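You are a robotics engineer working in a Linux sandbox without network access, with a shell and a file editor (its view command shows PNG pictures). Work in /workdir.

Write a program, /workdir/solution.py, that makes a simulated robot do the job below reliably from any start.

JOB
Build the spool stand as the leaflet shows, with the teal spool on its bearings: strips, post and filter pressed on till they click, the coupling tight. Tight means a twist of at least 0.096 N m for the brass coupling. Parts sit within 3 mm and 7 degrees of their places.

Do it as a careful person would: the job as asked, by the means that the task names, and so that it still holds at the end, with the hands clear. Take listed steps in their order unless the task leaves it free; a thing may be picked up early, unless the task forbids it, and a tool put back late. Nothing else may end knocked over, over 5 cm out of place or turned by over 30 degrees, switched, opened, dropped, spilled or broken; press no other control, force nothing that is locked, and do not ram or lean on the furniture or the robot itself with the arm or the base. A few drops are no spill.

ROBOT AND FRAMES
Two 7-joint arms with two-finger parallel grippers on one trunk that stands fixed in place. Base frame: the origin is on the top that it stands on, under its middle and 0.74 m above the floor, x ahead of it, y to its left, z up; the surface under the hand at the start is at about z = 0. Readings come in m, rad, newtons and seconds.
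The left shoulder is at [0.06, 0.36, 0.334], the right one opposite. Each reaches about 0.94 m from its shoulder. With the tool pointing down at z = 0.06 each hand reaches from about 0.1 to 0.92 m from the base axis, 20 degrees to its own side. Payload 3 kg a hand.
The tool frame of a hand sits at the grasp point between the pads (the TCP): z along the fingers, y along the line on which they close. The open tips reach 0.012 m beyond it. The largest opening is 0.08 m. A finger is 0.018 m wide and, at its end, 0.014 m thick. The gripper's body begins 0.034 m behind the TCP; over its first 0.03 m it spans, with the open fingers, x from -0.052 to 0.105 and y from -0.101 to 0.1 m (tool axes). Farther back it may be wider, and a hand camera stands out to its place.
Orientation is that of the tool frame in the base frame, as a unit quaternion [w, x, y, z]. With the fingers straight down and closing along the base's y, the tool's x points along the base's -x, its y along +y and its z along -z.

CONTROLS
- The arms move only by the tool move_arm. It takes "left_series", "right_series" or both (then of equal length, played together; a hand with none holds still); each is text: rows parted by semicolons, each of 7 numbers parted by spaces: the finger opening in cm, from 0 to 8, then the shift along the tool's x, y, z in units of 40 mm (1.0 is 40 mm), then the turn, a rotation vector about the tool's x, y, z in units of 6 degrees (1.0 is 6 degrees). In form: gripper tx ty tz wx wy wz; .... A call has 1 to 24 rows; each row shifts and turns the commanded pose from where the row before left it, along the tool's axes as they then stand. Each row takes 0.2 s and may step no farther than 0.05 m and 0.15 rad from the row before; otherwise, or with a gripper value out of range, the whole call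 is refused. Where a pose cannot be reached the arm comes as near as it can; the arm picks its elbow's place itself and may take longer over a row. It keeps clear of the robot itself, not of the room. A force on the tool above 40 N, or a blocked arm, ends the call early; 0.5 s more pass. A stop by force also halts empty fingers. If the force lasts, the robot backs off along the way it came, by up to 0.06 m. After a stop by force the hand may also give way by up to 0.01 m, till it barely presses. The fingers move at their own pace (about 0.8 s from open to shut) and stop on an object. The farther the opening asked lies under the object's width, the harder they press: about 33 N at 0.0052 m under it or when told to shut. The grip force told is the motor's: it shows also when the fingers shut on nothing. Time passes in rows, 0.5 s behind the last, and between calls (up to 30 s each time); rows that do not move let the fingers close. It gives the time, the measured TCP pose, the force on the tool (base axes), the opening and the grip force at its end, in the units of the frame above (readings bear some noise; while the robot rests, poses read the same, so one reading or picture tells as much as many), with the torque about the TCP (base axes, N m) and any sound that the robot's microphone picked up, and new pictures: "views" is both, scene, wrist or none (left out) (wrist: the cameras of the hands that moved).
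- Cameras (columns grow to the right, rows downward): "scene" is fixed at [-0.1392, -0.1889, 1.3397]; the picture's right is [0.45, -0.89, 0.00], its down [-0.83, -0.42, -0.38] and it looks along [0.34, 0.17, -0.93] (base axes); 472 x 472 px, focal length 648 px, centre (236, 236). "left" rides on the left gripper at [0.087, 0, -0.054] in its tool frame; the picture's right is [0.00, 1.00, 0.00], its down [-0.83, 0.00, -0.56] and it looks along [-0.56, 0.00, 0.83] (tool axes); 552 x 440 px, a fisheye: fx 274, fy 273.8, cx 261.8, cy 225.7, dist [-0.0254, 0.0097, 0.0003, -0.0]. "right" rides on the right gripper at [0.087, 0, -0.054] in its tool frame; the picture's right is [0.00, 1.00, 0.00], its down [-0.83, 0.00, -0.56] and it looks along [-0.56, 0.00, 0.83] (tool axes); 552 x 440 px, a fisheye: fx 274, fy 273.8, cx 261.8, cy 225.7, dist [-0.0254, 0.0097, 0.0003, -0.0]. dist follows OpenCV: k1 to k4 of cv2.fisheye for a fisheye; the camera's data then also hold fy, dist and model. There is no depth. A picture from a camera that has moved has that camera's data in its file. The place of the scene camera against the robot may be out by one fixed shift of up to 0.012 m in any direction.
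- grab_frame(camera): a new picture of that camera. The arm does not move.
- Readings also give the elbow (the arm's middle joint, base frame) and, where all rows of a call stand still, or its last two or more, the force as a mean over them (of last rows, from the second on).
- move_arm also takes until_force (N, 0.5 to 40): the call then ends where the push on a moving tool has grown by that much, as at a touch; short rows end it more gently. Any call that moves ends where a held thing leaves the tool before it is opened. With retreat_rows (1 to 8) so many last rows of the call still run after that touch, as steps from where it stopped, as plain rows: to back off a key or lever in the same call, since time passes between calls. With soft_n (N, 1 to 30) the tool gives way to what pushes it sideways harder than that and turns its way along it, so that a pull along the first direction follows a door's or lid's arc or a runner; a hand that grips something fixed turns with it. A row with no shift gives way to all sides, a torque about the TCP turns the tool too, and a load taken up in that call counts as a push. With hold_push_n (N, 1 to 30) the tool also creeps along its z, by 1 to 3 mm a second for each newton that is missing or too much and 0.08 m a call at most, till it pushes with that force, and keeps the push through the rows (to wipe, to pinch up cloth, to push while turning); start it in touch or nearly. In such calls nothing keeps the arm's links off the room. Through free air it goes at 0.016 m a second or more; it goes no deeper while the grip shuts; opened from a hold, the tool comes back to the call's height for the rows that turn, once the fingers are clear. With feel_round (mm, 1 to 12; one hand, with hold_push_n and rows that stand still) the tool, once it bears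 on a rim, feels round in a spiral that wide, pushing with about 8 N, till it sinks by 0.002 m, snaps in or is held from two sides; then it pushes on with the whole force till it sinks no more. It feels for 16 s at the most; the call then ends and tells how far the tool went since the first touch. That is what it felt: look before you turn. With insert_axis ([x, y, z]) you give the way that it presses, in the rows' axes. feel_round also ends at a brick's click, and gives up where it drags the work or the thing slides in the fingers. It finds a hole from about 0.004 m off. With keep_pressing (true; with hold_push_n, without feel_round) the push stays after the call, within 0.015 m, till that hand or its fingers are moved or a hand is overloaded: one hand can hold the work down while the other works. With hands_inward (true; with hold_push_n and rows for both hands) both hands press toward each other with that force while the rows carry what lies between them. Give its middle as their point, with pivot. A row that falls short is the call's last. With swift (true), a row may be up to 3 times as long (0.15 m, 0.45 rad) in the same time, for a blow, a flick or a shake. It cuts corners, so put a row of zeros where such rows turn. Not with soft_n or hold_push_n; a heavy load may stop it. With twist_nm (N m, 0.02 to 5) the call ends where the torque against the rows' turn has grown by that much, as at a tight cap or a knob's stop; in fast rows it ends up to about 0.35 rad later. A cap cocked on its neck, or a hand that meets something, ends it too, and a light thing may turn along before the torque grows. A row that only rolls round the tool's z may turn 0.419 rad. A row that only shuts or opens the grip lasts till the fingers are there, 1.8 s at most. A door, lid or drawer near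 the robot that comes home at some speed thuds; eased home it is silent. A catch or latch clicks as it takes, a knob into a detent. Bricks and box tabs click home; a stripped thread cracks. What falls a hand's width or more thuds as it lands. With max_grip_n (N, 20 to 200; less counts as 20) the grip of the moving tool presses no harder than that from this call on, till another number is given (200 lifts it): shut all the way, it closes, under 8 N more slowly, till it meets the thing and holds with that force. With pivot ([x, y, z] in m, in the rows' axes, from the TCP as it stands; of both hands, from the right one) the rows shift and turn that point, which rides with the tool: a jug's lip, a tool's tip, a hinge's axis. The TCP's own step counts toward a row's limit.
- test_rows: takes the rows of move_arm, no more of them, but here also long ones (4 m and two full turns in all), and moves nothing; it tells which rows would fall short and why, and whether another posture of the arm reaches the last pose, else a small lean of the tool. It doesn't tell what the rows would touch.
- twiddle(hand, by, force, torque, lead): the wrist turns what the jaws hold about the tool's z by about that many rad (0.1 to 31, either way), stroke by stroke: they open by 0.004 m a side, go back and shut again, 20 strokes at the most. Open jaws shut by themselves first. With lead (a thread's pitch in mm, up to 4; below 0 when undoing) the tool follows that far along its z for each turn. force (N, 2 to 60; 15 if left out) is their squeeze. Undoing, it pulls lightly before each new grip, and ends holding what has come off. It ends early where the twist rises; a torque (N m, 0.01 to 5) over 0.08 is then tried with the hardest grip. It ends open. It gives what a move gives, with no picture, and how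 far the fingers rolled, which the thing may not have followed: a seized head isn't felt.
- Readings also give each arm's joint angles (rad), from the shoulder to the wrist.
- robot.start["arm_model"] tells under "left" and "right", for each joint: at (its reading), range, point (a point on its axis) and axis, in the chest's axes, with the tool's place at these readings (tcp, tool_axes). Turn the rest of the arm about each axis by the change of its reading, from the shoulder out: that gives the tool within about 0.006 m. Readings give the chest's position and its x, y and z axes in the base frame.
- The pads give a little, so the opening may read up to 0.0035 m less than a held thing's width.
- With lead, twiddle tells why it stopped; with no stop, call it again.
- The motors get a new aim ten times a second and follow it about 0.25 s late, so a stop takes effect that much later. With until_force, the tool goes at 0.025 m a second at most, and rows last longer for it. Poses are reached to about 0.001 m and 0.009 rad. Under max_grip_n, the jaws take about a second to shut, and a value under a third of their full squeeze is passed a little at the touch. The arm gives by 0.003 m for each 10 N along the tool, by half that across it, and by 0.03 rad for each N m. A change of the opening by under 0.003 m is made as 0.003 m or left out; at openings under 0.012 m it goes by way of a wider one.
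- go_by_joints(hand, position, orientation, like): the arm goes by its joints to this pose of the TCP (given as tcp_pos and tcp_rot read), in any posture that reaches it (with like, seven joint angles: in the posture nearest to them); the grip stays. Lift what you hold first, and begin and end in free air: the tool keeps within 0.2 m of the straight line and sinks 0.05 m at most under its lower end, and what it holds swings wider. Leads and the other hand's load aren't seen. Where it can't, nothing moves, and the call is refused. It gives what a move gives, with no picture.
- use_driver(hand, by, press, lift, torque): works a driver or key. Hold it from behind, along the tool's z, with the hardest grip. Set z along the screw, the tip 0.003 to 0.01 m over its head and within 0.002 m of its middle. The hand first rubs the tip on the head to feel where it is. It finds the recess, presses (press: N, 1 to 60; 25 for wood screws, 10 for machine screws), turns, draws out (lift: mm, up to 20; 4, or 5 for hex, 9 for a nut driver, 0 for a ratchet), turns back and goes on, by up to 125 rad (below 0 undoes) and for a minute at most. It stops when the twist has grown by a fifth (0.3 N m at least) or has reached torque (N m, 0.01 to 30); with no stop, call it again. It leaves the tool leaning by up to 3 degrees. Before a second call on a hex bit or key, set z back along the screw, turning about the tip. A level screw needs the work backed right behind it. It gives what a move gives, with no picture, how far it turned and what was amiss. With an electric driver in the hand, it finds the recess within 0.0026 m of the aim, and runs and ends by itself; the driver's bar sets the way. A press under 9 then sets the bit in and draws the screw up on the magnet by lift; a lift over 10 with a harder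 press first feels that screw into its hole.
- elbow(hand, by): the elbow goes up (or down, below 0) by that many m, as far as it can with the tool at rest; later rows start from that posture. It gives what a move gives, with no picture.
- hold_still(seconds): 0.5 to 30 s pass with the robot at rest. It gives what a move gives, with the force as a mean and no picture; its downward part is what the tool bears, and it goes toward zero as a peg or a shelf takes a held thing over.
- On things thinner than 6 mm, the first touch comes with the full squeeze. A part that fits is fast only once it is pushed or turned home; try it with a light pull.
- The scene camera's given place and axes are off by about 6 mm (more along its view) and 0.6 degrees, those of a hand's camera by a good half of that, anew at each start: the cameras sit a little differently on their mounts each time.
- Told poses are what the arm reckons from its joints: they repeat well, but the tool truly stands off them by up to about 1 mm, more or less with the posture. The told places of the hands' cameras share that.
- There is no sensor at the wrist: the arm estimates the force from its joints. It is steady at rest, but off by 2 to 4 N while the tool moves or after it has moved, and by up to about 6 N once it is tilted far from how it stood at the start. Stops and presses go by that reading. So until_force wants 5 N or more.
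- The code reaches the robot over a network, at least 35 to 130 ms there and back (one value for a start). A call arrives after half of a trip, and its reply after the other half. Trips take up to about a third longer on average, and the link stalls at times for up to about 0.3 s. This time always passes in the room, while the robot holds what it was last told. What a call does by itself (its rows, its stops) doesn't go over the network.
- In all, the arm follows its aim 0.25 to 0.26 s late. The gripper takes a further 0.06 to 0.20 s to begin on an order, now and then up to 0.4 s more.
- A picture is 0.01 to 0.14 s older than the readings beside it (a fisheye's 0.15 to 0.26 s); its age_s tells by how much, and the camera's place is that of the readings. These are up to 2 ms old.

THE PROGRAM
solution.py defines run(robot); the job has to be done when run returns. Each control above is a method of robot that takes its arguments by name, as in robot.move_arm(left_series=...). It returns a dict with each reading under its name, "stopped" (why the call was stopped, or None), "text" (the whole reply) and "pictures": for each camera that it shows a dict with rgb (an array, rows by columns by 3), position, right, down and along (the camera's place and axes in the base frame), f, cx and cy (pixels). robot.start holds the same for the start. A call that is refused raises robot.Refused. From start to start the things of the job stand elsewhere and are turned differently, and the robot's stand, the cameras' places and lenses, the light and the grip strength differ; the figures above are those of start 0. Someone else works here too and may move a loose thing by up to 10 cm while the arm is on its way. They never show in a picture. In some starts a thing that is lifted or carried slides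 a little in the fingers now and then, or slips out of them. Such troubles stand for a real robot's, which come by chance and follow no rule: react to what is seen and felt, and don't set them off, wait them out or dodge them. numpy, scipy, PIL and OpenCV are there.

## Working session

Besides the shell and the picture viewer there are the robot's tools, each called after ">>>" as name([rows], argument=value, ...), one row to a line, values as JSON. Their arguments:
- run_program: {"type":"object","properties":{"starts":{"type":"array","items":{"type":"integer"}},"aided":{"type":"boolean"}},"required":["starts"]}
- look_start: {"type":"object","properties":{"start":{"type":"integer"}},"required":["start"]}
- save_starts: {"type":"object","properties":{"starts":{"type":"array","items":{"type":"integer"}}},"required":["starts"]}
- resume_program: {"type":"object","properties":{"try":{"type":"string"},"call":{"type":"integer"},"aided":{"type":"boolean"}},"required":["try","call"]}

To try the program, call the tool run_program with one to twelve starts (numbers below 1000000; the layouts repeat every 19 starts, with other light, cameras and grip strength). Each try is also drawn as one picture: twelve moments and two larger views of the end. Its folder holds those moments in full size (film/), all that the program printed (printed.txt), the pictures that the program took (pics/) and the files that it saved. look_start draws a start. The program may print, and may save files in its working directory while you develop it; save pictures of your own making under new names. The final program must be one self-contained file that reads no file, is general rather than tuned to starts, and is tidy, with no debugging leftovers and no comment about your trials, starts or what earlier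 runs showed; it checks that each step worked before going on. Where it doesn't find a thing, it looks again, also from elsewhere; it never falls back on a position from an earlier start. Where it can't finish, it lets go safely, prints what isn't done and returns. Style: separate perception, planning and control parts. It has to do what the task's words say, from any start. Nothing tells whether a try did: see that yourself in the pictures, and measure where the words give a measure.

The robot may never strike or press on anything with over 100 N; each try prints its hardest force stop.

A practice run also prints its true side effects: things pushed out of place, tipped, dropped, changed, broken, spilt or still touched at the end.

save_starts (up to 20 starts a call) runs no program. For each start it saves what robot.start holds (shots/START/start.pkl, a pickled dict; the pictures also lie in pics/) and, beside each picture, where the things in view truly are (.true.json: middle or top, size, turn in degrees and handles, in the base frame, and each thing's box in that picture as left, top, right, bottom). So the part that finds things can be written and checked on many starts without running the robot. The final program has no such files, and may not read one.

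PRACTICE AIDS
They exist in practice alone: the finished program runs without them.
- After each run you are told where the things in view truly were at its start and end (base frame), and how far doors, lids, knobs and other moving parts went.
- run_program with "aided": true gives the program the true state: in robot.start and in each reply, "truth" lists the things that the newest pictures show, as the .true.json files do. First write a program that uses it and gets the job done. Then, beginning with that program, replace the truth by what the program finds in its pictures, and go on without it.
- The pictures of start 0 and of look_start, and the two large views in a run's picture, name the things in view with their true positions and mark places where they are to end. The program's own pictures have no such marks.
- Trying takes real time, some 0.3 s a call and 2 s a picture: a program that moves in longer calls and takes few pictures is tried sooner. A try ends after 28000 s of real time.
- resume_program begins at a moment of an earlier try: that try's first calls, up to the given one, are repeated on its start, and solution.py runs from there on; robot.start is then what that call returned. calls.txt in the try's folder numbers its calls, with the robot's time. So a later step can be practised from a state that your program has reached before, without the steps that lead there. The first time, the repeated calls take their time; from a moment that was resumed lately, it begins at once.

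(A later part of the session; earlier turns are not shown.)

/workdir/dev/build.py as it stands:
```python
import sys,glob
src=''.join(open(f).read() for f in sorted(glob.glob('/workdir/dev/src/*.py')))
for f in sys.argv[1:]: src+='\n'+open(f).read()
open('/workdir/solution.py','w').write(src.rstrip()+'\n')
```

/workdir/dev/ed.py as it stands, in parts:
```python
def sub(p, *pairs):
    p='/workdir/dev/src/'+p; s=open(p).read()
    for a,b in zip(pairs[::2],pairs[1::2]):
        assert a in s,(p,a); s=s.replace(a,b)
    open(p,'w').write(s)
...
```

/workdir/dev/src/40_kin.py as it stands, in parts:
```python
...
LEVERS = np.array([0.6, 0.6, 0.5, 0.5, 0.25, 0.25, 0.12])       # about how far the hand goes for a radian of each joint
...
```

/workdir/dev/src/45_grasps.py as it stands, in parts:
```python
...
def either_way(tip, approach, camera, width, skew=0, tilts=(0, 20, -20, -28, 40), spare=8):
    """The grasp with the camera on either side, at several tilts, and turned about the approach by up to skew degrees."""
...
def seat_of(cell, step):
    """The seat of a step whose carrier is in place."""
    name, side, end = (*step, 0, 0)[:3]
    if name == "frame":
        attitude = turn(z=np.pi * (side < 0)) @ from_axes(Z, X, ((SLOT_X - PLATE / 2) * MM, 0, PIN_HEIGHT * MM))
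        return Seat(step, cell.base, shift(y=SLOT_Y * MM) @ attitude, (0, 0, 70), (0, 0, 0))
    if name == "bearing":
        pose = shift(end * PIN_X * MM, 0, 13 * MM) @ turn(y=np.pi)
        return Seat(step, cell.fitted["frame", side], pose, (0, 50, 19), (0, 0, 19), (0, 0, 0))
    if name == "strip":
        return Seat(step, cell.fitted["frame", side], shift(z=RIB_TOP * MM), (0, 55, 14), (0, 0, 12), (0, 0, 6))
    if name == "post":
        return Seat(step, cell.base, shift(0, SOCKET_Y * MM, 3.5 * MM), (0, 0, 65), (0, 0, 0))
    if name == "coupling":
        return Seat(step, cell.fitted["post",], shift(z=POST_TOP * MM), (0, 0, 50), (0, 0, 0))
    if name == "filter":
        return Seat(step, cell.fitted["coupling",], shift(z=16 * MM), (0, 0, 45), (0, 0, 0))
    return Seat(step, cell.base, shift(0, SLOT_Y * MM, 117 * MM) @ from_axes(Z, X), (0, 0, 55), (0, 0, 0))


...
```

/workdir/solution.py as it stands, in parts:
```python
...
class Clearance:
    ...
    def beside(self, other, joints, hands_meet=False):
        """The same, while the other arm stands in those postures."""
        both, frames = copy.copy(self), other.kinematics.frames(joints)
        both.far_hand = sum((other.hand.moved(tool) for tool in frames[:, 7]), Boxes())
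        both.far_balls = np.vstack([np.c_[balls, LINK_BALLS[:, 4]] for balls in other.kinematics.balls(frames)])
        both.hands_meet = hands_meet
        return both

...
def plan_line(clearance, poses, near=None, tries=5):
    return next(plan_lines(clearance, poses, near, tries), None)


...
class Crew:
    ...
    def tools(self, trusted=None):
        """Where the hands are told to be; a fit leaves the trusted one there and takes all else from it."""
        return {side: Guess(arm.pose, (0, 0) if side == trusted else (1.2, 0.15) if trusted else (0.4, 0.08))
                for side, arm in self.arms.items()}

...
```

```bash
cd /workdir && cat dev/src/50_plans.py
```

```text
# ======================================================================================
# Planning: picking up, handing over and fitting
# ======================================================================================

PICK_HEIGHT = 0.065
HANDOVER_RUN = 0.055
PINCH_RUN = 0.045
PINCH_OPENING = 0.041


class Pick:
    """A way to come down on a part: the grasp is meant for the part turned by the symmetry."""

    def __init__(self, side, grasp, symmetry, line):
        self.side, self.grasp, self.symmetry, self.line, self.cost = side, grasp, symmetry, line, line.cost + grasp.risk


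class Fitting:
    """A way to bring a part to its seat, turned by the spin; where the other hand helps, with its line and its (frame, pinch)."""

    def __init__(self, cost, side, hold, spin, line, helping=None, pinch=None):
        self.cost, self.side, self.hold, self.spin, self.line = cost, side, hold, spin, line
        self.helping, self.pinch = helping, pinch


def cheapest(plans):
    return min((plan for plan in plans if plan), key=lambda plan: plan.cost, default=None)


def plan_pick(cell, kinematics, side, part, grasp, pose=None):
    """The easiest way to come down on the part, where it is or at that pose, with this grasp; or None."""
    clearance = Clearance(kinematics[side], grasp.opening, cell.obstacles([part]))
    plans = []
    for symmetry in HANDLING[part.name].symmetries:
        tool = (part.pose() if pose is None else pose) @ symmetry @ grasp.pose
        line = (tool @ turn(y=-grasp.tilt * DEG))[2, 2] < -0.88 and plan_line(clearance, [shift(z=PICK_HEIGHT) @ tool, tool])
        plans.append(line and Pick(side, grasp, symmetry, line))
    return cheapest(plans)


def all_picks(cell, kinematics, part, pose=None):
    handling = HANDLING[part.name]
    grasps = handling.holds + handling.picks + handling.spares
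    return filter(None, (plan_pick(cell, kinematics, side, part, grasp, pose) for grasp in grasps for side in SIDES))


def helping_lines(cell, kinematics, side, places):
    """The lines on which this hand can come to pinch frames at these ends, each with its frame and its grasp."""
    lines = {}
    for frame, end in places:
        for pinch in pinches(end):
            tool = frame.pose() @ pinch.pose
            clearance = Clearance(kinematics[side], pinch.opening, cell.obstacles(cell.rails()))
            for line in plan_lines(clearance, [tool @ shift(z=-PINCH_RUN), tool], tries=4, variety=0.4):
                lines[line] = frame, pinch
    return lines


def fitting_ways(seat, hold, in_part):
    """The tool poses with which a part can be fitted, for each symmetry that leaves the hand above it."""
    if seat.name == "strip":
        held = [seat.at(offset) @ pitched(hold) @ in_part for offset in seat.way]
        yield pitched(hold), held + [seat.carrier.pose() @ over_strip(hold, height, 16) for height in (27, -3)]
        return
    for symmetry in HANDLING[seat.name].symmetries:
        tools = [seat.at(offset) @ symmetry @ in_part for offset in seat.way]
        if (seat.at() @ symmetry @ hold.pose)[2, 2] < -0.75:
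            yield symmetry, tools + [tools[-1] @ turn(z=STROKE)] * (seat.name == "coupling")


def plan_fittings(cell, kinematics, seat, side, holds, part=None):
    """For each of the holds, the easiest way for this hand to fit a part. If the part is given, it is already in the hand."""
    fittings, helpers = [], {}
    for hold in holds:
        ways = fitting_ways(seat, hold, inverse(part.place.pose) if part else hold.pose)
        if seat.name == "strip":
            clearance = Clearance(kinematics[side], PINCH_OPENING, cell.obstacles(cell.rails()))
            places = ((seat.carrier, -strip_end(hold)),)
        else:
            clearance = Clearance(kinematics[side], hold.opening, cell.obstacles([cell.fitted.get(seat.step)]))
            places = tuple((cell.fitted["frame", s], -s) for s in (1, -1) if seat.name == "coupling")
        if not places:
            lines = [(symmetry, plan_line(clearance, tools), 2 * (1 + tools[0][2, 2])) for symmetry, tools in ways]
            fittings.append(cheapest(line and Fitting(line.cost + slant, side, hold, symmetry, line) for symmetry, line, slant in lines))
            continue
        lines = {line: symmetry for symmetry, tools in ways for line in plan_lines(clearance, tools, tries=4, variety=0.4)}
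        if lines and places not in helpers:
            helpers[places] = helping_lines(cell, kinematics, OTHER[side], places)
        both = lines and plan_together(list(lines), list(helpers[places]))
        if both:
            cost, line, helping = both
            fittings.append(Fitting(cost, side, hold, lines[line], line, helping, helpers[places][helping]))
    return sorted((fitting for fitting in fittings if fitting), key=lambda fitting: fitting.cost)


def all_fittings(cell, kinematics, seat):
    return [fitting for side in SIDES for fitting in plan_fittings(cell, kinematics, seat, side, HANDLING[seat.name].holds)]


def tightness(room):
    return 40 * max(0.025 - room, 0)


def plan_transfers(cell, kinematics, part, fittings, pose=None):
    """The ways to pick the part up for one of the fittings, as (cost, pick, fitting), the best first."""
    picks, plans = {}, []
    for fitting in fittings:
        ways = [(fitting.side, fitting.hold, 0.025)]
        ways += [(OTHER[fitting.side], grasp, room_between(grasp, fitting.hold)) for grasp in HANDLING[part.name].picks]
        for side, grasp, room in ways:
            if room and (side, grasp) not in picks:
                picks[side, grasp] = plan_pick(cell, kinematics, side, part, grasp, pose)
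            if room and picks[side, grasp]:
                plans.append((picks[side, grasp].cost + fitting.cost + tightness(room), picks[side, grasp], fitting))
    return sorted(plans, key=lambda plan: plan[0])


def plan_handover(cell, route, part, hold, wanted=12):
    """The route on to where the other hand is about to take a held part with that hold: low, and over bare table if possible."""
    giver, taker, clearances, rng = part.carrier, OTHER[part.carrier], route.clearances, route.rng
    air, things, found = clearances[giver].air, cell.obstacles(table=Boxes()), []
    middle = np.clip((0.35, 0.02, 0.2), air[0] + 0.08, air[1] - 0.08)
    for attempt in range(6000):
        place = middle + rng.normal(size=3) * (0.06, 0.09, 0.03) * (1 + attempt / 2000)
        pose = pose_of(Rotation.random(rng=rng).as_matrix(), place) @ shift(*-part.shape.middle)
        tools = {giver: pose @ inverse(part.place.pose), taker: pose @ hold.pose}
        if max(tool[2, 2] for tool in tools.values()) > attempt / 12000 - 0.3 or tools["left"][1, 2] > tools["right"][1, 2]:
            continue
        if (place != np.clip(place, *air)).any() or not all(len(clearances[s].kinematics.postures(tools[s], 0.3)) for s in SIDES):
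            continue
        away = {side: tool @ shift(z=-HANDOVER_RUN) for side, tool in tools.items()}
        giving = plan_line(clearances[giver], [away[giver], tools[giver]], tries=2)
        taking = giving and plan_line(clearances[taker].beside(clearances[giver], giving.last, True), [away[taker], tools[taker]], tries=2)
        if taking:
            cluttered = max(0.08 - things.distances(place[None] * (1, 1, 0)).min(), 0)
            cost = giving.cost + taking.cost + 5 * place[2] + 10 * cluttered + 2 * apart(route.tool(giver), tools[giver])[0]
            found.append((cost, (giver, giving.last, (0, 0, 0)), (taker, taking.first, -0.08 * tools[taker][:3, 2])))
        if len(found) >= wanted:
            break
    return first_of(route.gathered(*goals) for _, *goals in sorted(found, key=lambda plan: plan[0])[:4])


def viewpoints(target, distances, slants):
    """Tool poses whose camera has the target well in sight, from these distances and angles off the vertical."""
    for yaw, distance, slant, low in itertools.product(np.arange(18) * 20 * DEG, distances, slants, (-15, 0, 15)):
        tilt = 34 + low - slant
        tool = turn(z=yaw) @ DOWN @ turn(y=tilt * DEG)
        if -28 <= tilt <= 40:
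            yield shift(*target - apply(tool @ LENS @ turn(x=-low * DEG), (0, 0, distance))) @ tool


def plan_looks(clearance, tools, penalty, near):
    """Postures for those of the tool poses that can be reached, the easiest and least penalised first."""
    tools = np.array(list(tools))
    options = []
    for tool in tools[clearance.of_hand(tools) > 10 * MM]:
        postures = clearance.kinematics.postures(tool, 0.15)[:40:4]
        if len(postures):
            costs = penalty(tool) + clearance.kinematics.strain(postures) + 0.3 * np.linalg.norm(postures - near, axis=1)
            options.append((costs.min(), postures[np.argsort(costs)]))
    for _, postures in sorted(options, key=lambda option: option[0]):
        yield from postures[(clearance.of(postures) > (0.01, 0.025)).all(1)][:1]


def plan_watch(cell, route, fitting, seat):
    """The route on to where one hand is about to fit a part while the other sees the seat from another side."""
    def penalty(view):
        eye = (view @ LENS)[:3, 3]
        return 3 * abs(unit(eye - target) @ own) + 12 * np.linalg.norm(eye - target) + 5 * blinds.hide(eye, points).mean()

    line, shape, other = fitting.line, KINDS[seat.name].shape, OTHER[fitting.side]
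    target, points = apply(seat.at(), shape.middle), apply(seat.at(), shape.points[::max(1, len(shape.points) // 12)])
    tool = line.clearance.kinematics.tool(line.last)
    own = unit((tool @ LENS)[:3, 3] - target)
    blinds = sum((part.boxes() for part in cell.standing()), (PALM + WRIST).moved(tool))
    clearance = route.clearance(other, [line.first, *line.postures[::-3]])
    postures = plan_looks(clearance, viewpoints(target, (0.15, 0.19, 0.23, 0.28, 0.34, 0.4), (45, 55, 65)), penalty, route.joints[other])
    return first_of(route.gathered((fitting.side, line.first), (other, posture)) for posture in itertools.islice(postures, 0, 6, 3))


def plan_help(route, fitting):
    """The route on to where the helping hand is about to pinch its frame."""
    side, first = OTHER[fitting.side], fitting.helping.first
    return route.to(side, first, -0.04 * route.clearances[side].kinematics.tool(first)[:3, 2], make_way=False)


def plan_standby(route, fitting):
    """The route on to where one hand is about to fit a part and the other stands by, with a free way on to help."""
    line, other = fitting.line, OTHER[fitting.side]
    for above in (0.06, 0.06, 0.02, 0, 0):
        clearance = route.clearance(other, plan_run(route.clearances[fitting.side], line.first, (0, 0, above)) + list(line.postures[::3]))
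        posture = plan_escape(clearance, fitting.helping.first, route.rng, 0.035)[-1]
        gathered = clearance.of(posture).min() > 0 and route.gathered((fitting.side, line.first), (other, posture, (0, 0, 0)))
        if gathered and plan_help(gathered.through(fitting.side, line.postures[:len(line.postures) // 2]), fitting):
            return gathered
    return None


# ======================================================================================
# Planning: moving things on the table
# ======================================================================================

WORKPLACE = np.array([0.32, 0.08])      # where both arms work best
AT_EASE = 2.5                           # the cost up to which a fitting is easy
NUDGE_OPENING = 0.005
AWKWARD = 6.0                           # the cost from which a part is better laid elsewhere first


def free_places(cell, part, attitude, keep_off=Boxes(), middle=WORKPLACE):
    """Poses in which the part would lie in this attitude on a free piece of table, those near the middle first."""
    things, rest = cell.obstacles([part], Boxes()) + keep_off, part.kind.resting(attitude)
    spots = np.array(list(itertools.product(np.arange(0.2, 0.52, 0.03), np.arange(-0.18, cell.left_edge - 0.1, 0.03))))
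    for spot in spots[np.argsort(np.linalg.norm(spots - middle, axis=1))]:
        for spin in spins(8):
            pose = shift(*spot) @ spin @ rest
            if part.shape.boxes.moved(pose).gaps(things).min() > 0.025:
                yield pose


def plan_put_down(cell, kinematics, side, part, grasp, pose):
    tool = pose @ grasp.pose
    return plan_line(Clearance(kinematics[side], grasp.opening, cell.obstacles([part])), [shift(z=PICK_HEIGHT) @ tool, tool])


def swept(shape, start, goal):
    return sum((shape.boxes.moved(pose) for pose in between(start, goal, 0.015, 0.12)), Boxes())


def plan_slide(kinematics, things, part, goal, riders=()):
    """The easiest pick whose line goes on to slide the part, with those that ride on it, over the table to the goal; or None.

    A grasp that grips the part is preferred to one that only presses on it.
    """
    handling, plans = HANDLING[part.name], []
    for grasp, side, symmetry in itertools.product(handling.slides, SIDES, handling.symmetries):
        start, end = part.pose() @ symmetry @ grasp.pose, goal @ symmetry @ grasp.pose
        clearance = Clearance(kinematics[side], grasp.opening, things)
        wanted = grasp.width or not any(plan.grasp.width for plan in plans)
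        free = wanted and all(clearance.among(rider.boxes()).of_hand(start[None]) > 0 for rider in riders)
        line = free and plan_line(clearance, [shift(z=PICK_HEIGHT) @ start, start, end])
        plans += [Pick(side, grasp, symmetry, line)] if line else []
    return cheapest(plans)


def plan_shifting(cell, kinematics, part, cost_at, keep_off=Boxes(), wanted=5):
    """A way to bring the part elsewhere, to a pose whose cost_at is low: (cost, pick, pose), or None."""
    handling, start = HANDLING[part.name], part.pose()
    picks = sorted(all_picks(cell, kinematics, part), key=lambda pick: pick.cost)[:8]
    things, plans = cell.obstacles([part], Boxes()), []

    def lift_to(pose):
        for pick in picks:
            line = plan_put_down(cell, kinematics, pick.side, part, pick.grasp.settled, pose @ pick.symmetry)
            if line:
                return pick.cost + line.cost, pick
        return None

    def slide_to(pose):
        pick = plan_slide(kinematics, things + TABLE, part, pose)
        return pick and (pick.cost + 10 * apart(start, pose)[0], pick)

    for pose in itertools.islice(free_places(cell, part, pose_of(start[:3, :3]), keep_off, WORKPLACE if picks else start[:2, 3]), 400):
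        if picks or handling.slides and apart(start, pose)[1] < 1.6 and swept(part.shape, start, pose).gaps(things).min() > 3 * MM:
            cost = cost_at(pose)
            way = np.isfinite(cost) and (lift_to if picks else slide_to)(pose)
            plans += [(cost + way[0], way[1], pose)] if way else []
        if len(plans) >= wanted:
            break
    return min(plans, key=lambda plan: plan[0], default=None)


def ways_out(part, things):
    """Shifts that take a part clear of the things without driving it into them, the best first.

    Drawn along its axis, a part that stands on its edge falls flat, and a round one does not roll.
    """
    boxes, middle, ways = part.boxes(), part.middle(), []
    flat = part.shape.boxes.moved(shift(*middle[:2]) @ part.kind.resting(pose_of(part.pose()[:3, :3])))
    for spin, length in itertools.product(spins(16), (0.03, 0.05, 0.08)):
        way = length * spin[:3, 0]
        gaps = [boxes.moved(shift(*share * way)).gaps(things).min() for share in np.linspace(0, 1, 7)]
        if min(gaps) > min(gaps[0], 0) - 2 * MM:
            room = min(flat.moved(shift(*way)).gaps(things).min(), 0.035)
            remote, axial = max(np.linalg.norm((middle + way)[:2] - WORKPLACE), 0.15), abs(spin[:3, 0] @ part.pose()[:3, 2])
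            ways.append((length - 4 * room + 2 * remote - 0.1 * axial, way))
    return [way for _, way in sorted(ways, key=lambda one: one[0])]


def touches(part):
    """Tool poses with the shut finger tips on top of the part's main piece, each with a cost for how it slants or stands off."""
    for along in (0, 4, -4):
        core = part.shape.core + along * MM * Z
        above = apply(part.pose(), core) + 0.1 * Z
        depth = 0.1 * part.shape.hits(apply(inverse(part.pose()), above), core[None]).min()
        for spin, tilt, inset in itertools.product(spins(24), (0, -20, -30, -38, 25, 50, 60), (0, 3)) if depth < 0.11 else ():
            tool = shift(*above - depth * Z) @ spin @ DOWN @ turn(y=tilt * DEG) @ shift((9 - inset) * MM * np.sign(tilt), 0, -TIP)
            yield abs(tilt) / 30 + (abs(along) + inset) / 4, tool


def way_onto(touch):
    """The poses by which the finger tips come onto a part: along the fingers, and the last bit straight down."""
    return [shift(z=0.015) @ touch @ shift(z=-0.05), shift(z=0.015) @ touch, touch]


def plan_nudge(cell, kinematics, part):
    """How to draw a part to a freer place with the finger tips on top of it: (side, line, touching pose, shift), or None."""
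    things = cell.obstacles([part], Boxes())
    clearances = {side: Clearance(kinematics[side], NUDGE_OPENING, things + TABLE) for side in SIDES}
    reached = ((cost + line.cost, side, tool) for cost, tool in sorted(touches(part), key=lambda touch: touch[0]) for side in SIDES
               for line in itertools.islice(plan_lines(clearances[side], way_onto(tool), tries=2), 1))
    options = sorted(itertools.islice(reached, 60), key=lambda option: option[0])[:12]
    for way in ways_out(part, things + clearances["left"].feet.grown(0.03)):
        for _, side, tool in options:
            slipped_off = np.array([shift(*share * way - (tool[2, 3] - TIP) * Z) @ tool for share in (0.7, 0.85, 1)])
            free = clearances[side].hand_to_boxes(slipped_off, things).min() > 0
            line = free and plan_line(clearances[side], way_onto(tool) + [shift(*way) @ tool])
            if line:
                return side, line, tool, way
    return None


def plan_clearings(cell, kinematics, seat):
    """The loose parts that keep the hands from the seat, each with a way to shift it if there is one."""
    loose = cell.movables()
    fitting = cheapest(all_fittings(cell.with_parts([part for part in cell.parts if part not in loose]), kinematics, seat))
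    for part in loose if fitting else ():
        def cost_at(pose):
            boxes, lines = part.shape.boxes.moved(pose).grown(5 * MM), filter(None, (fitting.line, fitting.helping))
            return np.inf if any(line.clearance.among(boxes).of(line.postures).min() < 0 for line in lines) else 0

        if cost_at(part.pose()):
            yield part, plan_shifting(cell, kinematics, part, cost_at)


def plan_drag(cell, kinematics, wanted=8):
    """If the base is badly placed for the work, where to drag it: (pick, pose, the parts in the way), or None."""
    def unease(pose):
        return sum(max(cost - AT_EASE, 0) + 0.2 * cost for cost in rehearse(cell, kinematics, pose))

    @functools.cache
    def in_the_way(index):
        """The loose parts that the base meets on its way to that goal; None if it meets anything else."""
        if BASE.boxes.moved(goals[index]).gaps(fixed).min() < 0.015:
            return None
        way = swept(BASE, start, goals[index])
        return [part for part in loose if way.gaps(part.boxes()).min() < 5 * MM] if way.gaps(fixed).min() > 3 * MM else None

    base, start, loose, riders = cell.base, cell.base.pose(), cell.movables(), list(cell.fitted.values())
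    fixed = cell.obstacles([base, *loose, *riders], Boxes())
    grid = itertools.product(np.arange(0.26, 0.47, 0.02), np.arange(-0.04, max(start[1, 3] + 0.05, 0.2), 0.02), np.arange(-90, 91, 15))
    goals = [shift(x, y) @ turn(z=yaw * DEG + yaw_of(start)) for x, y, yaw in grid]
    efforts = np.array([np.dot(apart(start, goal), (3, 0.3)) for goal in goals])
    order = np.argsort(efforts + [8 * np.linalg.norm(goal[:2, 3] - WORKPLACE) for goal in goals])
    best, plan, tried = unease(start), None, []
    for allowed in (0, 1, 2, 3):
        for index in order:
            if best < AT_EASE + 1.5 * allowed or len(tried) >= wanted * (allowed + 1):
                break
            goal, parts = goals[index], in_the_way(index)
            if parts is None or len(parts) != allowed or any(np.dot(apart(goal, other), (1, 0.07)) < 0.03 for other in tried):
                continue
            pick = plan_slide(kinematics, cell.obstacles([base, *parts, *riders]), base, goal, riders)
            if pick:
                tried.append(goal)
                cost = unease(goal) + efforts[index] + 0.2 * pick.cost + 1.5 * allowed + (not pick.grasp.width)
                if cost < best:
                    best, plan = cost, (pick, goal, parts)
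    return plan


def stages(cell, base_pose):
    """For each step that is still to do, the stand as it will be by then with the base at that pose, and the step's seat."""
    model = cell.with_parts([Part(KINDS["base"], base_pose)] + cell.lying("spool"))
    for step in STEPS:
        seat = seat_of(model, step)
        if step not in cell.done:
            yield model, seat
        model = model.with_parts(model.parts + [Part(KINDS[seat.name], UPRIGHT)])
        model.seat(model.parts[-1], seat)


def rehearse(cell, kinematics, base_pose):
    """For the steps that are still to do, what the easiest fitting would cost with the base at that pose."""
    for model, seat in stages(cell, base_pose):
        yield min((fitting.cost for fitting in all_fittings(model, kinematics, seat)), default=50)
```

```bash
cd /workdir && for d in runs/0[5-7]*; do [ -f $d/log.txt ] && awk -v d=$d '/INJECT/{inj=1} /TROUBLE.*(shut and empty|slid too far|left the tool|leaves)/{ if(!inj) print d, substr($0,1,170); inj=0} /TROUBLE injected/{inj=0}' $d/log.txt; done | cut -c1-210; echo; grep -c . /dev/null; for d in runs/07*; do grep -h "TROUBLE" $d/log.txt | sed 's/^\[[0-9]*\] //; s/:[0-9]*//g' ; done | sort | uniq -c | sort -rn | head -40 | cut -c1-200
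```

```text
runs/063_start0 [64] TROUBLE the left hand is shut and empty @ check_grip:1768<play:1785<set_grip:1811<grip:2087<slide:2140
runs/063_start0 [117] TROUBLE the left hand is shut and empty @ check_grip:1768<play:1785<set_grip:1811<grip:2087<slide:2140
runs/063_start1 [61] TROUBLE the left hand is shut and empty @ check_grip:1768<play:1785<set_grip:1811<grip:2087<slide:2140
runs/064_start1 [321] TROUBLE the right hand is shut and empty @ check_grip:1779<swing:1852<travel:1976<gather:1986<hand_over:2189
runs/064_start5 [153] TROUBLE the right hand is shut and empty @ check_grip:1779<swing:1852<retire:1943<make_way:1932<clear_the_way:1954<travel:1970<gather:1985<hand_over:2189
runs/067_start8 [76] TROUBLE the left hand is shut and empty @ check_grip:1917<play:1934<set_grip:1960<grip:2179<pick_up:2206
runs/074_start24 [331] TROUBLE the left hand is shut and empty @ check_grip:2058<swing:2131<go:2203<bring:2594<_brought:3045<do_step:2861
runs/074_start25 [830] TROUBLE the left hand is shut and empty @ check_grip:2058<swing:2131<go:2203<hand_over:2421
runs/075_start32 [1455] TROUBLE the right hand is shut and empty @ check_grip:2098<swing:2171<go:2243<hand_over:2462
runs/075_start32 [1655] TROUBLE the right hand is shut and empty @ check_grip:2098<play:2115<line:2121<reach:2125<go:2241<travel:2247<lay:2405
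runs/077_start34 [57] TROUBLE the right hand is shut and empty @ check_grip:2096<play:2113<line:2119<leave:2145<pick_up:2389

0
      7 TROUBLE there is no way to the strip's place @ make_room<take<fetch<do_step
      7 TROUBLE the table's edges, the base or the spool are not in sight @ furnish<take_stock
      6 TROUBLE no hand can get at the filter @ nudge
      5 TROUBLE the right hand is shut and empty @ check_grip<play<line<reach<swing<go<bring<_brought<do_step
      5 TROUBLE the left hand is shut and empty @ check_grip<play<line<reach<swing<go<hand_over
      5 TROUBLE no bearing is to be found @ take<fetch<do_step
      4 TROUBLE the strip does not go onto its pin @ press_far_end<fit_strip<do_step
      4 TROUBLE the right hand is shut and empty @ check_grip<play<line<reach<swing<go<hand_over
      4 TROUBLE the right arm ended 63 mm short None @ reach<go<travel<nudge
      3 TROUBLE the left hand is shut and empty @ check_grip<play<line<reach<swing<go<bring<_brought<do_step
      3 TROUBLE the filter lies the other way round @ come_down<pick_up
      2 TROUBLE the strip lies the other way round @ come_down<pick_up
      2 TROUBLE the right hand is shut and empty @ check_grip<play<line<reach<swing<go<travel<lay
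      2 TROUBLE the filter is not where it should be @ sight<come_down<pick_up
      2     if name == 'back_off' and TROUBLES[0] >= MAX_TROUBLES and len(CREW[0].cell.done) < 12 raise SystemError('early stop')
      1 TROUBLE the strip is not where it should be @ sight<come_down<pick_up
      1 TROUBLE the strip is in the base's way @ place_base
      1 TROUBLE the right hand is shut and empty @ check_grip<swing<go<hand_over
      1 TROUBLE the right hand is shut and empty @ check_grip<play<line<reach<go<travel<lay
      1 TROUBLE the right hand is shut and empty @ check_grip<play<line<leave<pick_up
      1 TROUBLE the right arm ended 65 mm short None @ reach<go<travel<nudge
      1 TROUBLE the right arm ended 1 mm short stopped in row 6 (right hand) the force on the tool changed by as much as was asked; the commanded pose now lies on the row's line, as far along as the t
      1 TROUBLE the post is not where it should be @ sight<come_down<pick_up
      1 TROUBLE the pictures of the base do not agree @ calibrate<take_stock
      1 TROUBLE the left hand is shut and empty @ check_grip<swing<go<hand_over
      1 TROUBLE the left hand is shut and empty @ check_grip<swing<go<bring<_brought<do_step
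      1 TROUBLE the left hand is shut and empty @ check_grip<play<line<reach<swing<go<travel<lay
      1 TROUBLE the left arm ended 55 mm short None @ reach<go<travel<nudge
      1 TROUBLE the left arm ended 54 mm short None @ reach<go<travel<nudge
      1 TROUBLE the frame is not where it should be @ sight<lay
      1 TROUBLE the frame is not where it should be @ sight<come_down<pick_up
      1 TROUBLE the filter is not where it should be @ sight<pick_up
      1 TROUBLE the filter does not go into its place @ set_on<fit_by_pressing<do_step
      1 TROUBLE the coupling is not where it should be @ sight<come_down<pick_up
      1 TROUBLE the bearing is not where it should be @ sight<sight<find_pin<fit_bearing<do_step
      1 TROUBLE the arms find no free way @ go<travel<nudge
      1 TROUBLE the arms find no free way @ go<travel<come_down<pick_up
      1 TROUBLE no hand gets a good hold on the filter @ fetch<do_step
```

```bash
cd /workdir && sed -i 's/SLOT_Y \* MM, 117 \* MM/SLOT_Y * MM, 116 * MM/' dev/src/45_grasps.py && python3 dev/build.py && cat > dev/unused.py <<'E'
import ast,re,collections
src=open('/workdir/solution.py').read(); t=ast.parse(src)
words=collections.Counter(re.findall(r'[A-Za-z_]\w*', re.sub(r'""".*?"""|#.*','',src)))
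defs=set()
for n in ast.walk(t):
    if isinstance(n,(ast.FunctionDef,ast.ClassDef)): defs.add(n.name)
    if isinstance(n,ast.Name) and isinstance(n.ctx,ast.Store): defs.add(n.id)
    if isinstance(n,ast.Attribute) and isinstance(n.ctx,ast.Store): defs.add(n.attr)
print('once',[d for d in defs if words[d]<2 and not d.startswith('__')])
loads={n.attr for n in ast.walk(t) if isinstance(n,ast.Attribute) and isinstance(n.ctx,ast.Load)}
print('attr never read',{n.attr for n in ast.walk(t) if isinstance(n,ast.Attribute) and isinstance(n.ctx,ast.Store)}-loads)
for f in ast.walk(t):
    if isinstance(f,ast.FunctionDef):
        used={n.id for n in ast.walk(f) if isinstance(n,ast.Name) and isinstance(n.ctx,ast.Load)}
        st={n.id for n in ast.walk(f) if isinstance(n,ast.Name) and isinstance(n.ctx,ast.Store)}|{a.arg for a in f.args.args}
        u=st-used-{'_','self'}
        if u: print(f.name,u)
import builtins
allst={n.id for n in ast.walk(t) if isinstance(n,ast.Name) and isinstance(n.ctx,ast.Store)}|defs|{a.arg for f in ast.walk(t) if isinstance(f,ast.arguments) for a in f.args+f.kwonlyargs+[x for x in (f.vararg,f.kwarg) if x]}|set(dir(builtins))
print('undefined',{n.id for n in ast.walk(t) if isinstance(n,ast.Name) and isinstance(n.ctx,ast.Load)}-allst)
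print('long',[(i+1,len(l)) for i,l in enumerate(src.split('\n')) if len(l)>140], len(src))
E
python3 dev/unused.py; grep -n "^\[50[0-9]\]\|^\[49[5-9]\]" runs/077_start35/log.txt | cut -c1-260 | tail -32
```

```text
once []
attr never read set()
undefined {'contextlib', 'copy', 'np', 'itertools', 'cv2', 'functools', 'ConvexHull', 'ndimage', 'refusal', 'Rotation', 're', 'trouble'}
long [(1404, 141), (1586, 143)] 151522
493:[495]   t=598.8 move r [475.8 -52.2 240.8] F [-1.1 -0.7 -0.2] w31.7 g0   
494:[498]    fit ba 0.87 n346 [ 1.2  1.6  0.2  0.  -0.1  0.1] fr 0.83 n205 [ 0.  -0.1  0.1 -0.   2.5  0. ] fr 0.72 n230 [-0.   0.   0.   0.  -2.4 -0.2] be 0.00 n0  be 0.00 n0  be 0.78 n40  be 0.92 n48 [-0.   0.   0.1  0.  -0.1  0. ] r[ 0.7 -0.   0.3]
495:[498]    err base[ 1.1  0.1 -0.1] frame[0.2 0.  0.3] frame[0.8 0.7 0.2] bearing[0.5 0.4 0.8] bearing[ 0.4 -2.3  1. ] bearing[ 0.5 -0.   0.8] bearing[0.4 0.7 0.4]
496:[499]   t=601.5 move l [328.  -82.9  71.4] F [-1.8  0.4  2. ] w21.0 g33   
497:[502]    fit ba 0.85 n345 [-0.  -0.  -0.2  0.  -0.  -0. ] fr 0.75 n183 [ 0.  -0.   0.  -0.1  2.5  0. ] fr 0.71 n223 [-0.  -0.  -0.   0.1 -2.5 -0.2] be 0.00 n0  be 0.00 n0  be 0.85 n40  be 0.71 n48 [ 0. -0.  0. -0. -0. -0.] r[ 0.7 -0.2 -0. ]
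498:[502]    fit be 0.71 n48 [ 0.3 -0.  -0.2 -0.  -0.4 -0.3]
499:[502]    fit be 0.71 n48 [ 0.4 -0.  -0.3 -0.  -0.8 -0.5]
500:[502]    fit ba 0.85 n345 [-0.  -0.  -0.2  0.  -0.  -0. ] fr 0.75 n183 [ 0.  -0.   0.  -0.1  2.5  0. ] fr 0.71 n223 [-0.  -0.  -0.   0.1 -2.5 -0.2] be 0.00 n0  be 0.00 n0  be 0.85 n40  be 0.71 n48 [ 0. -0.  0. -0. -0. -0.] r[ 0.7 -0.2 -0. ]
501:[502]    err base[ 1.1  0.1 -0.3] frame[ 0.1 -0.  -0. ] frame[ 0.8  0.6 -0.1] bearing[0.4 0.3 0.4] bearing[ 0.2 -2.4  0.8] bearing[0.6 0.3 0.5] bearing[-0.   0.5 -0. ]
502:[503]   t=604.9 move l [327.7 -83.9  41.5] F [-1.8 -0.3  3.3] w21.0 g33   
503:[506]    fit ba 0.83 n304 [-0.1 -0.1  0.2  0.  -0.  -0.1] fr 0.79 n155 [ 0.   0.   0.  -0.1  2.5  0. ] fr 0.70 n227 [-0.   0.1  0.   0.1 -2.6 -0.1] be 0.00 n0  be 0.00 n0  be 0.83 n42  be 0.29 n48 [-0.  0. -0.  0.  0.  0.] r[ 0.6 -0.4  0.2]
504:[506]    fit be 0.27 n48 [ 2.9  0.  -4.1  0.   1.7  0.1]
505:[506]    fit be 0.29 n48 [ 2.9 -0.  -4.  -0.   1.5 -0. ]
506:[506]    fit ba 0.83 n304 [-0.1 -0.1  0.2  0.  -0.  -0.1] fr 0.79 n155 [ 0.   0.   0.  -0.1  2.5  0. ] fr 0.70 n227 [-0.   0.1  0.   0.1 -2.6 -0.1] be 0.00 n0  be 0.00 n0  be 0.83 n42  be 0.29 n48 [-0.  0. -0.  0.  0.  0.] r[ 0.6 -0.4  0.2]
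507:[506] TROUBLE the bearing is not where it should be @ sight:2263<sight:2646<find_pin:2747<fit_bearing:2726<do_step:2902
508:[506] >> back_off
509:[506] CHECKPOINT 0506
510:[507]   t=607.8 move l [328.  -85.   40.5] F [-2.2  1.1  3. ] w21.0 g33   
511:[508]   t=609.0 move l [328.4 -87.3  91.5] F [-0.9 -0.7  1.4] w21.0 g33   
512:[508] >> review
513:[508] >> look_at 
514:[509]   t=611.5 move l [328.9 -87.  130.9] F [-2.8 -0.7  1.8] w21.0 g34   
```

```bash
cd /workdir && sed -n '1404p;1586p' solution.py && python3 - <<'E'
exec(open('/workdir/dev/ed.py').read())
sub('50_plans', '''        taking = giving and plan_line(clearances[taker].beside(clearances[giver], giving.last, True), [away[taker], tools[taker]], tries=2)
''', '''        beside = giving and clearances[taker].beside(clearances[giver], giving.last, True)
        taking = giving and plan_line(beside, [away[taker], tools[taker]], tries=2)
''') if 0 else None
E
cat dev/ed.py
```

```text
    return min(paths, key=lambda path: np.linalg.norm(np.diff(path, axis=0) * LEVERS, axis=1).sum() + 0.1 * len(path))[1:] if paths else None
                     [grasp for z in (20, 48) for up, width in ((Y, 26), (X, 20)) for grasp in either_way(z * Z - 7 * up, -up, Z, width, 36)]),
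def sub(p, *pairs):
    p='/workdir/dev/src/'+p; s=open(p).read()
    for a,b in zip(pairs[::2],pairs[1::2]):
        assert a in s,(p,a); s=s.replace(a,b)
    open(p,'w').write(s)
def cut(p,a,b,new):
    p='/workdir/dev/src/'+p; s=open(p).read(); i=s.index(a); j=s.index(b,i) if b else len(s)
    open(p,'w').write(s[:i]+new+s[j:])
```

```bash
cd /workdir && python3 - <<'E'
exec(open('/workdir/dev/ed.py').read())
sub('40_kin.py', '''    return min(paths, key=lambda path: np.linalg.norm(np.diff(path, axis=0) * LEVERS, axis=1).sum() + 0.1 * len(path))[1:] if paths else None
''', '''    lengths = [np.linalg.norm(np.diff(path, axis=0) * LEVERS, axis=1).sum() + 0.1 * len(path) for path in paths]
    return paths[np.argmin(lengths)][1:] if paths else None
''')
sub('45_grasps.py', '''                     [grasp for z in (20, 48) for up, width in ((Y, 26), (X, 20)) for grasp in either_way(z * Z - 7 * up, -up, Z, width, 36)]),
''', '''                     [grasp for z in (20, 48) for up, width in ((Y, 26), (X, 20))
                      for grasp in either_way(z * Z - 7 * up, -up, Z, width, 36)]),
''')
E
grep -n -B22 -A3 "lengths = \[np.linalg.norm(np.diff" dev/src/40_kin.py; python3 dev/build.py dev/harness.py
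```

```text
339-    ends = np.array(trees[0][0] + trees[1][0])
340-    end_gaps, places = np.minimum(clearance.of(ends), wanted) - 2 * MM, kinematics.frames(ends)[:, 7, :3, 3]
341-    air = np.minimum(clearance.air[0], places.min(0) - 0.02), np.maximum(clearance.air[1], places.max(0) + 0.02)
342-    if stride(start, goal) is goal:
343-        return [goal]
344-    for attempt in range(attempts):
345-        tree, other = trees[attempt % 2], trees[1 - attempt % 2]
346-        branch = tree[rng.integers(len(tree)) if rng.random() < 0.6 else 0]
347-        if attempt % 4 < 2:
348-            heading = unit(rng.normal(size=3) + (0, np.sign(kinematics.shoulder[1]), 0.7))
349-            run = plan_run(clearance, branch[-1], heading * rng.uniform(0.1, 0.3), wanted)[1:]
350-            one = branch + list(itertools.takewhile(is_handy, run))
351-            tree += [one] * (len(one) > len(branch))
352-        else:
353-            aim = branch[-1] + rng.random() * (other[0][-1] - branch[-1]) + rng.normal(size=7) * rng.uniform(0.1, 0.6)
354-            aim = np.clip(aim, kinematics.low + 0.12, kinematics.high - 0.12)
355-            one = grow(tree, aim) if is_handy(aim) else branch
356-        two = one[-1] is not branch[-1] and grow(other, one[-1])
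357-        if two and two[-1] is one[-1]:
358-            paths.append(shortened((one + two[-2::-1])[::-1 if attempt % 2 else 1]))
359-        if len(paths) == 4 or paths and attempt > 60:
360-            break
361:    lengths = [np.linalg.norm(np.diff(path, axis=0) * LEVERS, axis=1).sum() + 0.1 * len(path) for path in paths]
362-    return paths[np.argmin(lengths)][1:] if paths else None
363-
364-
```

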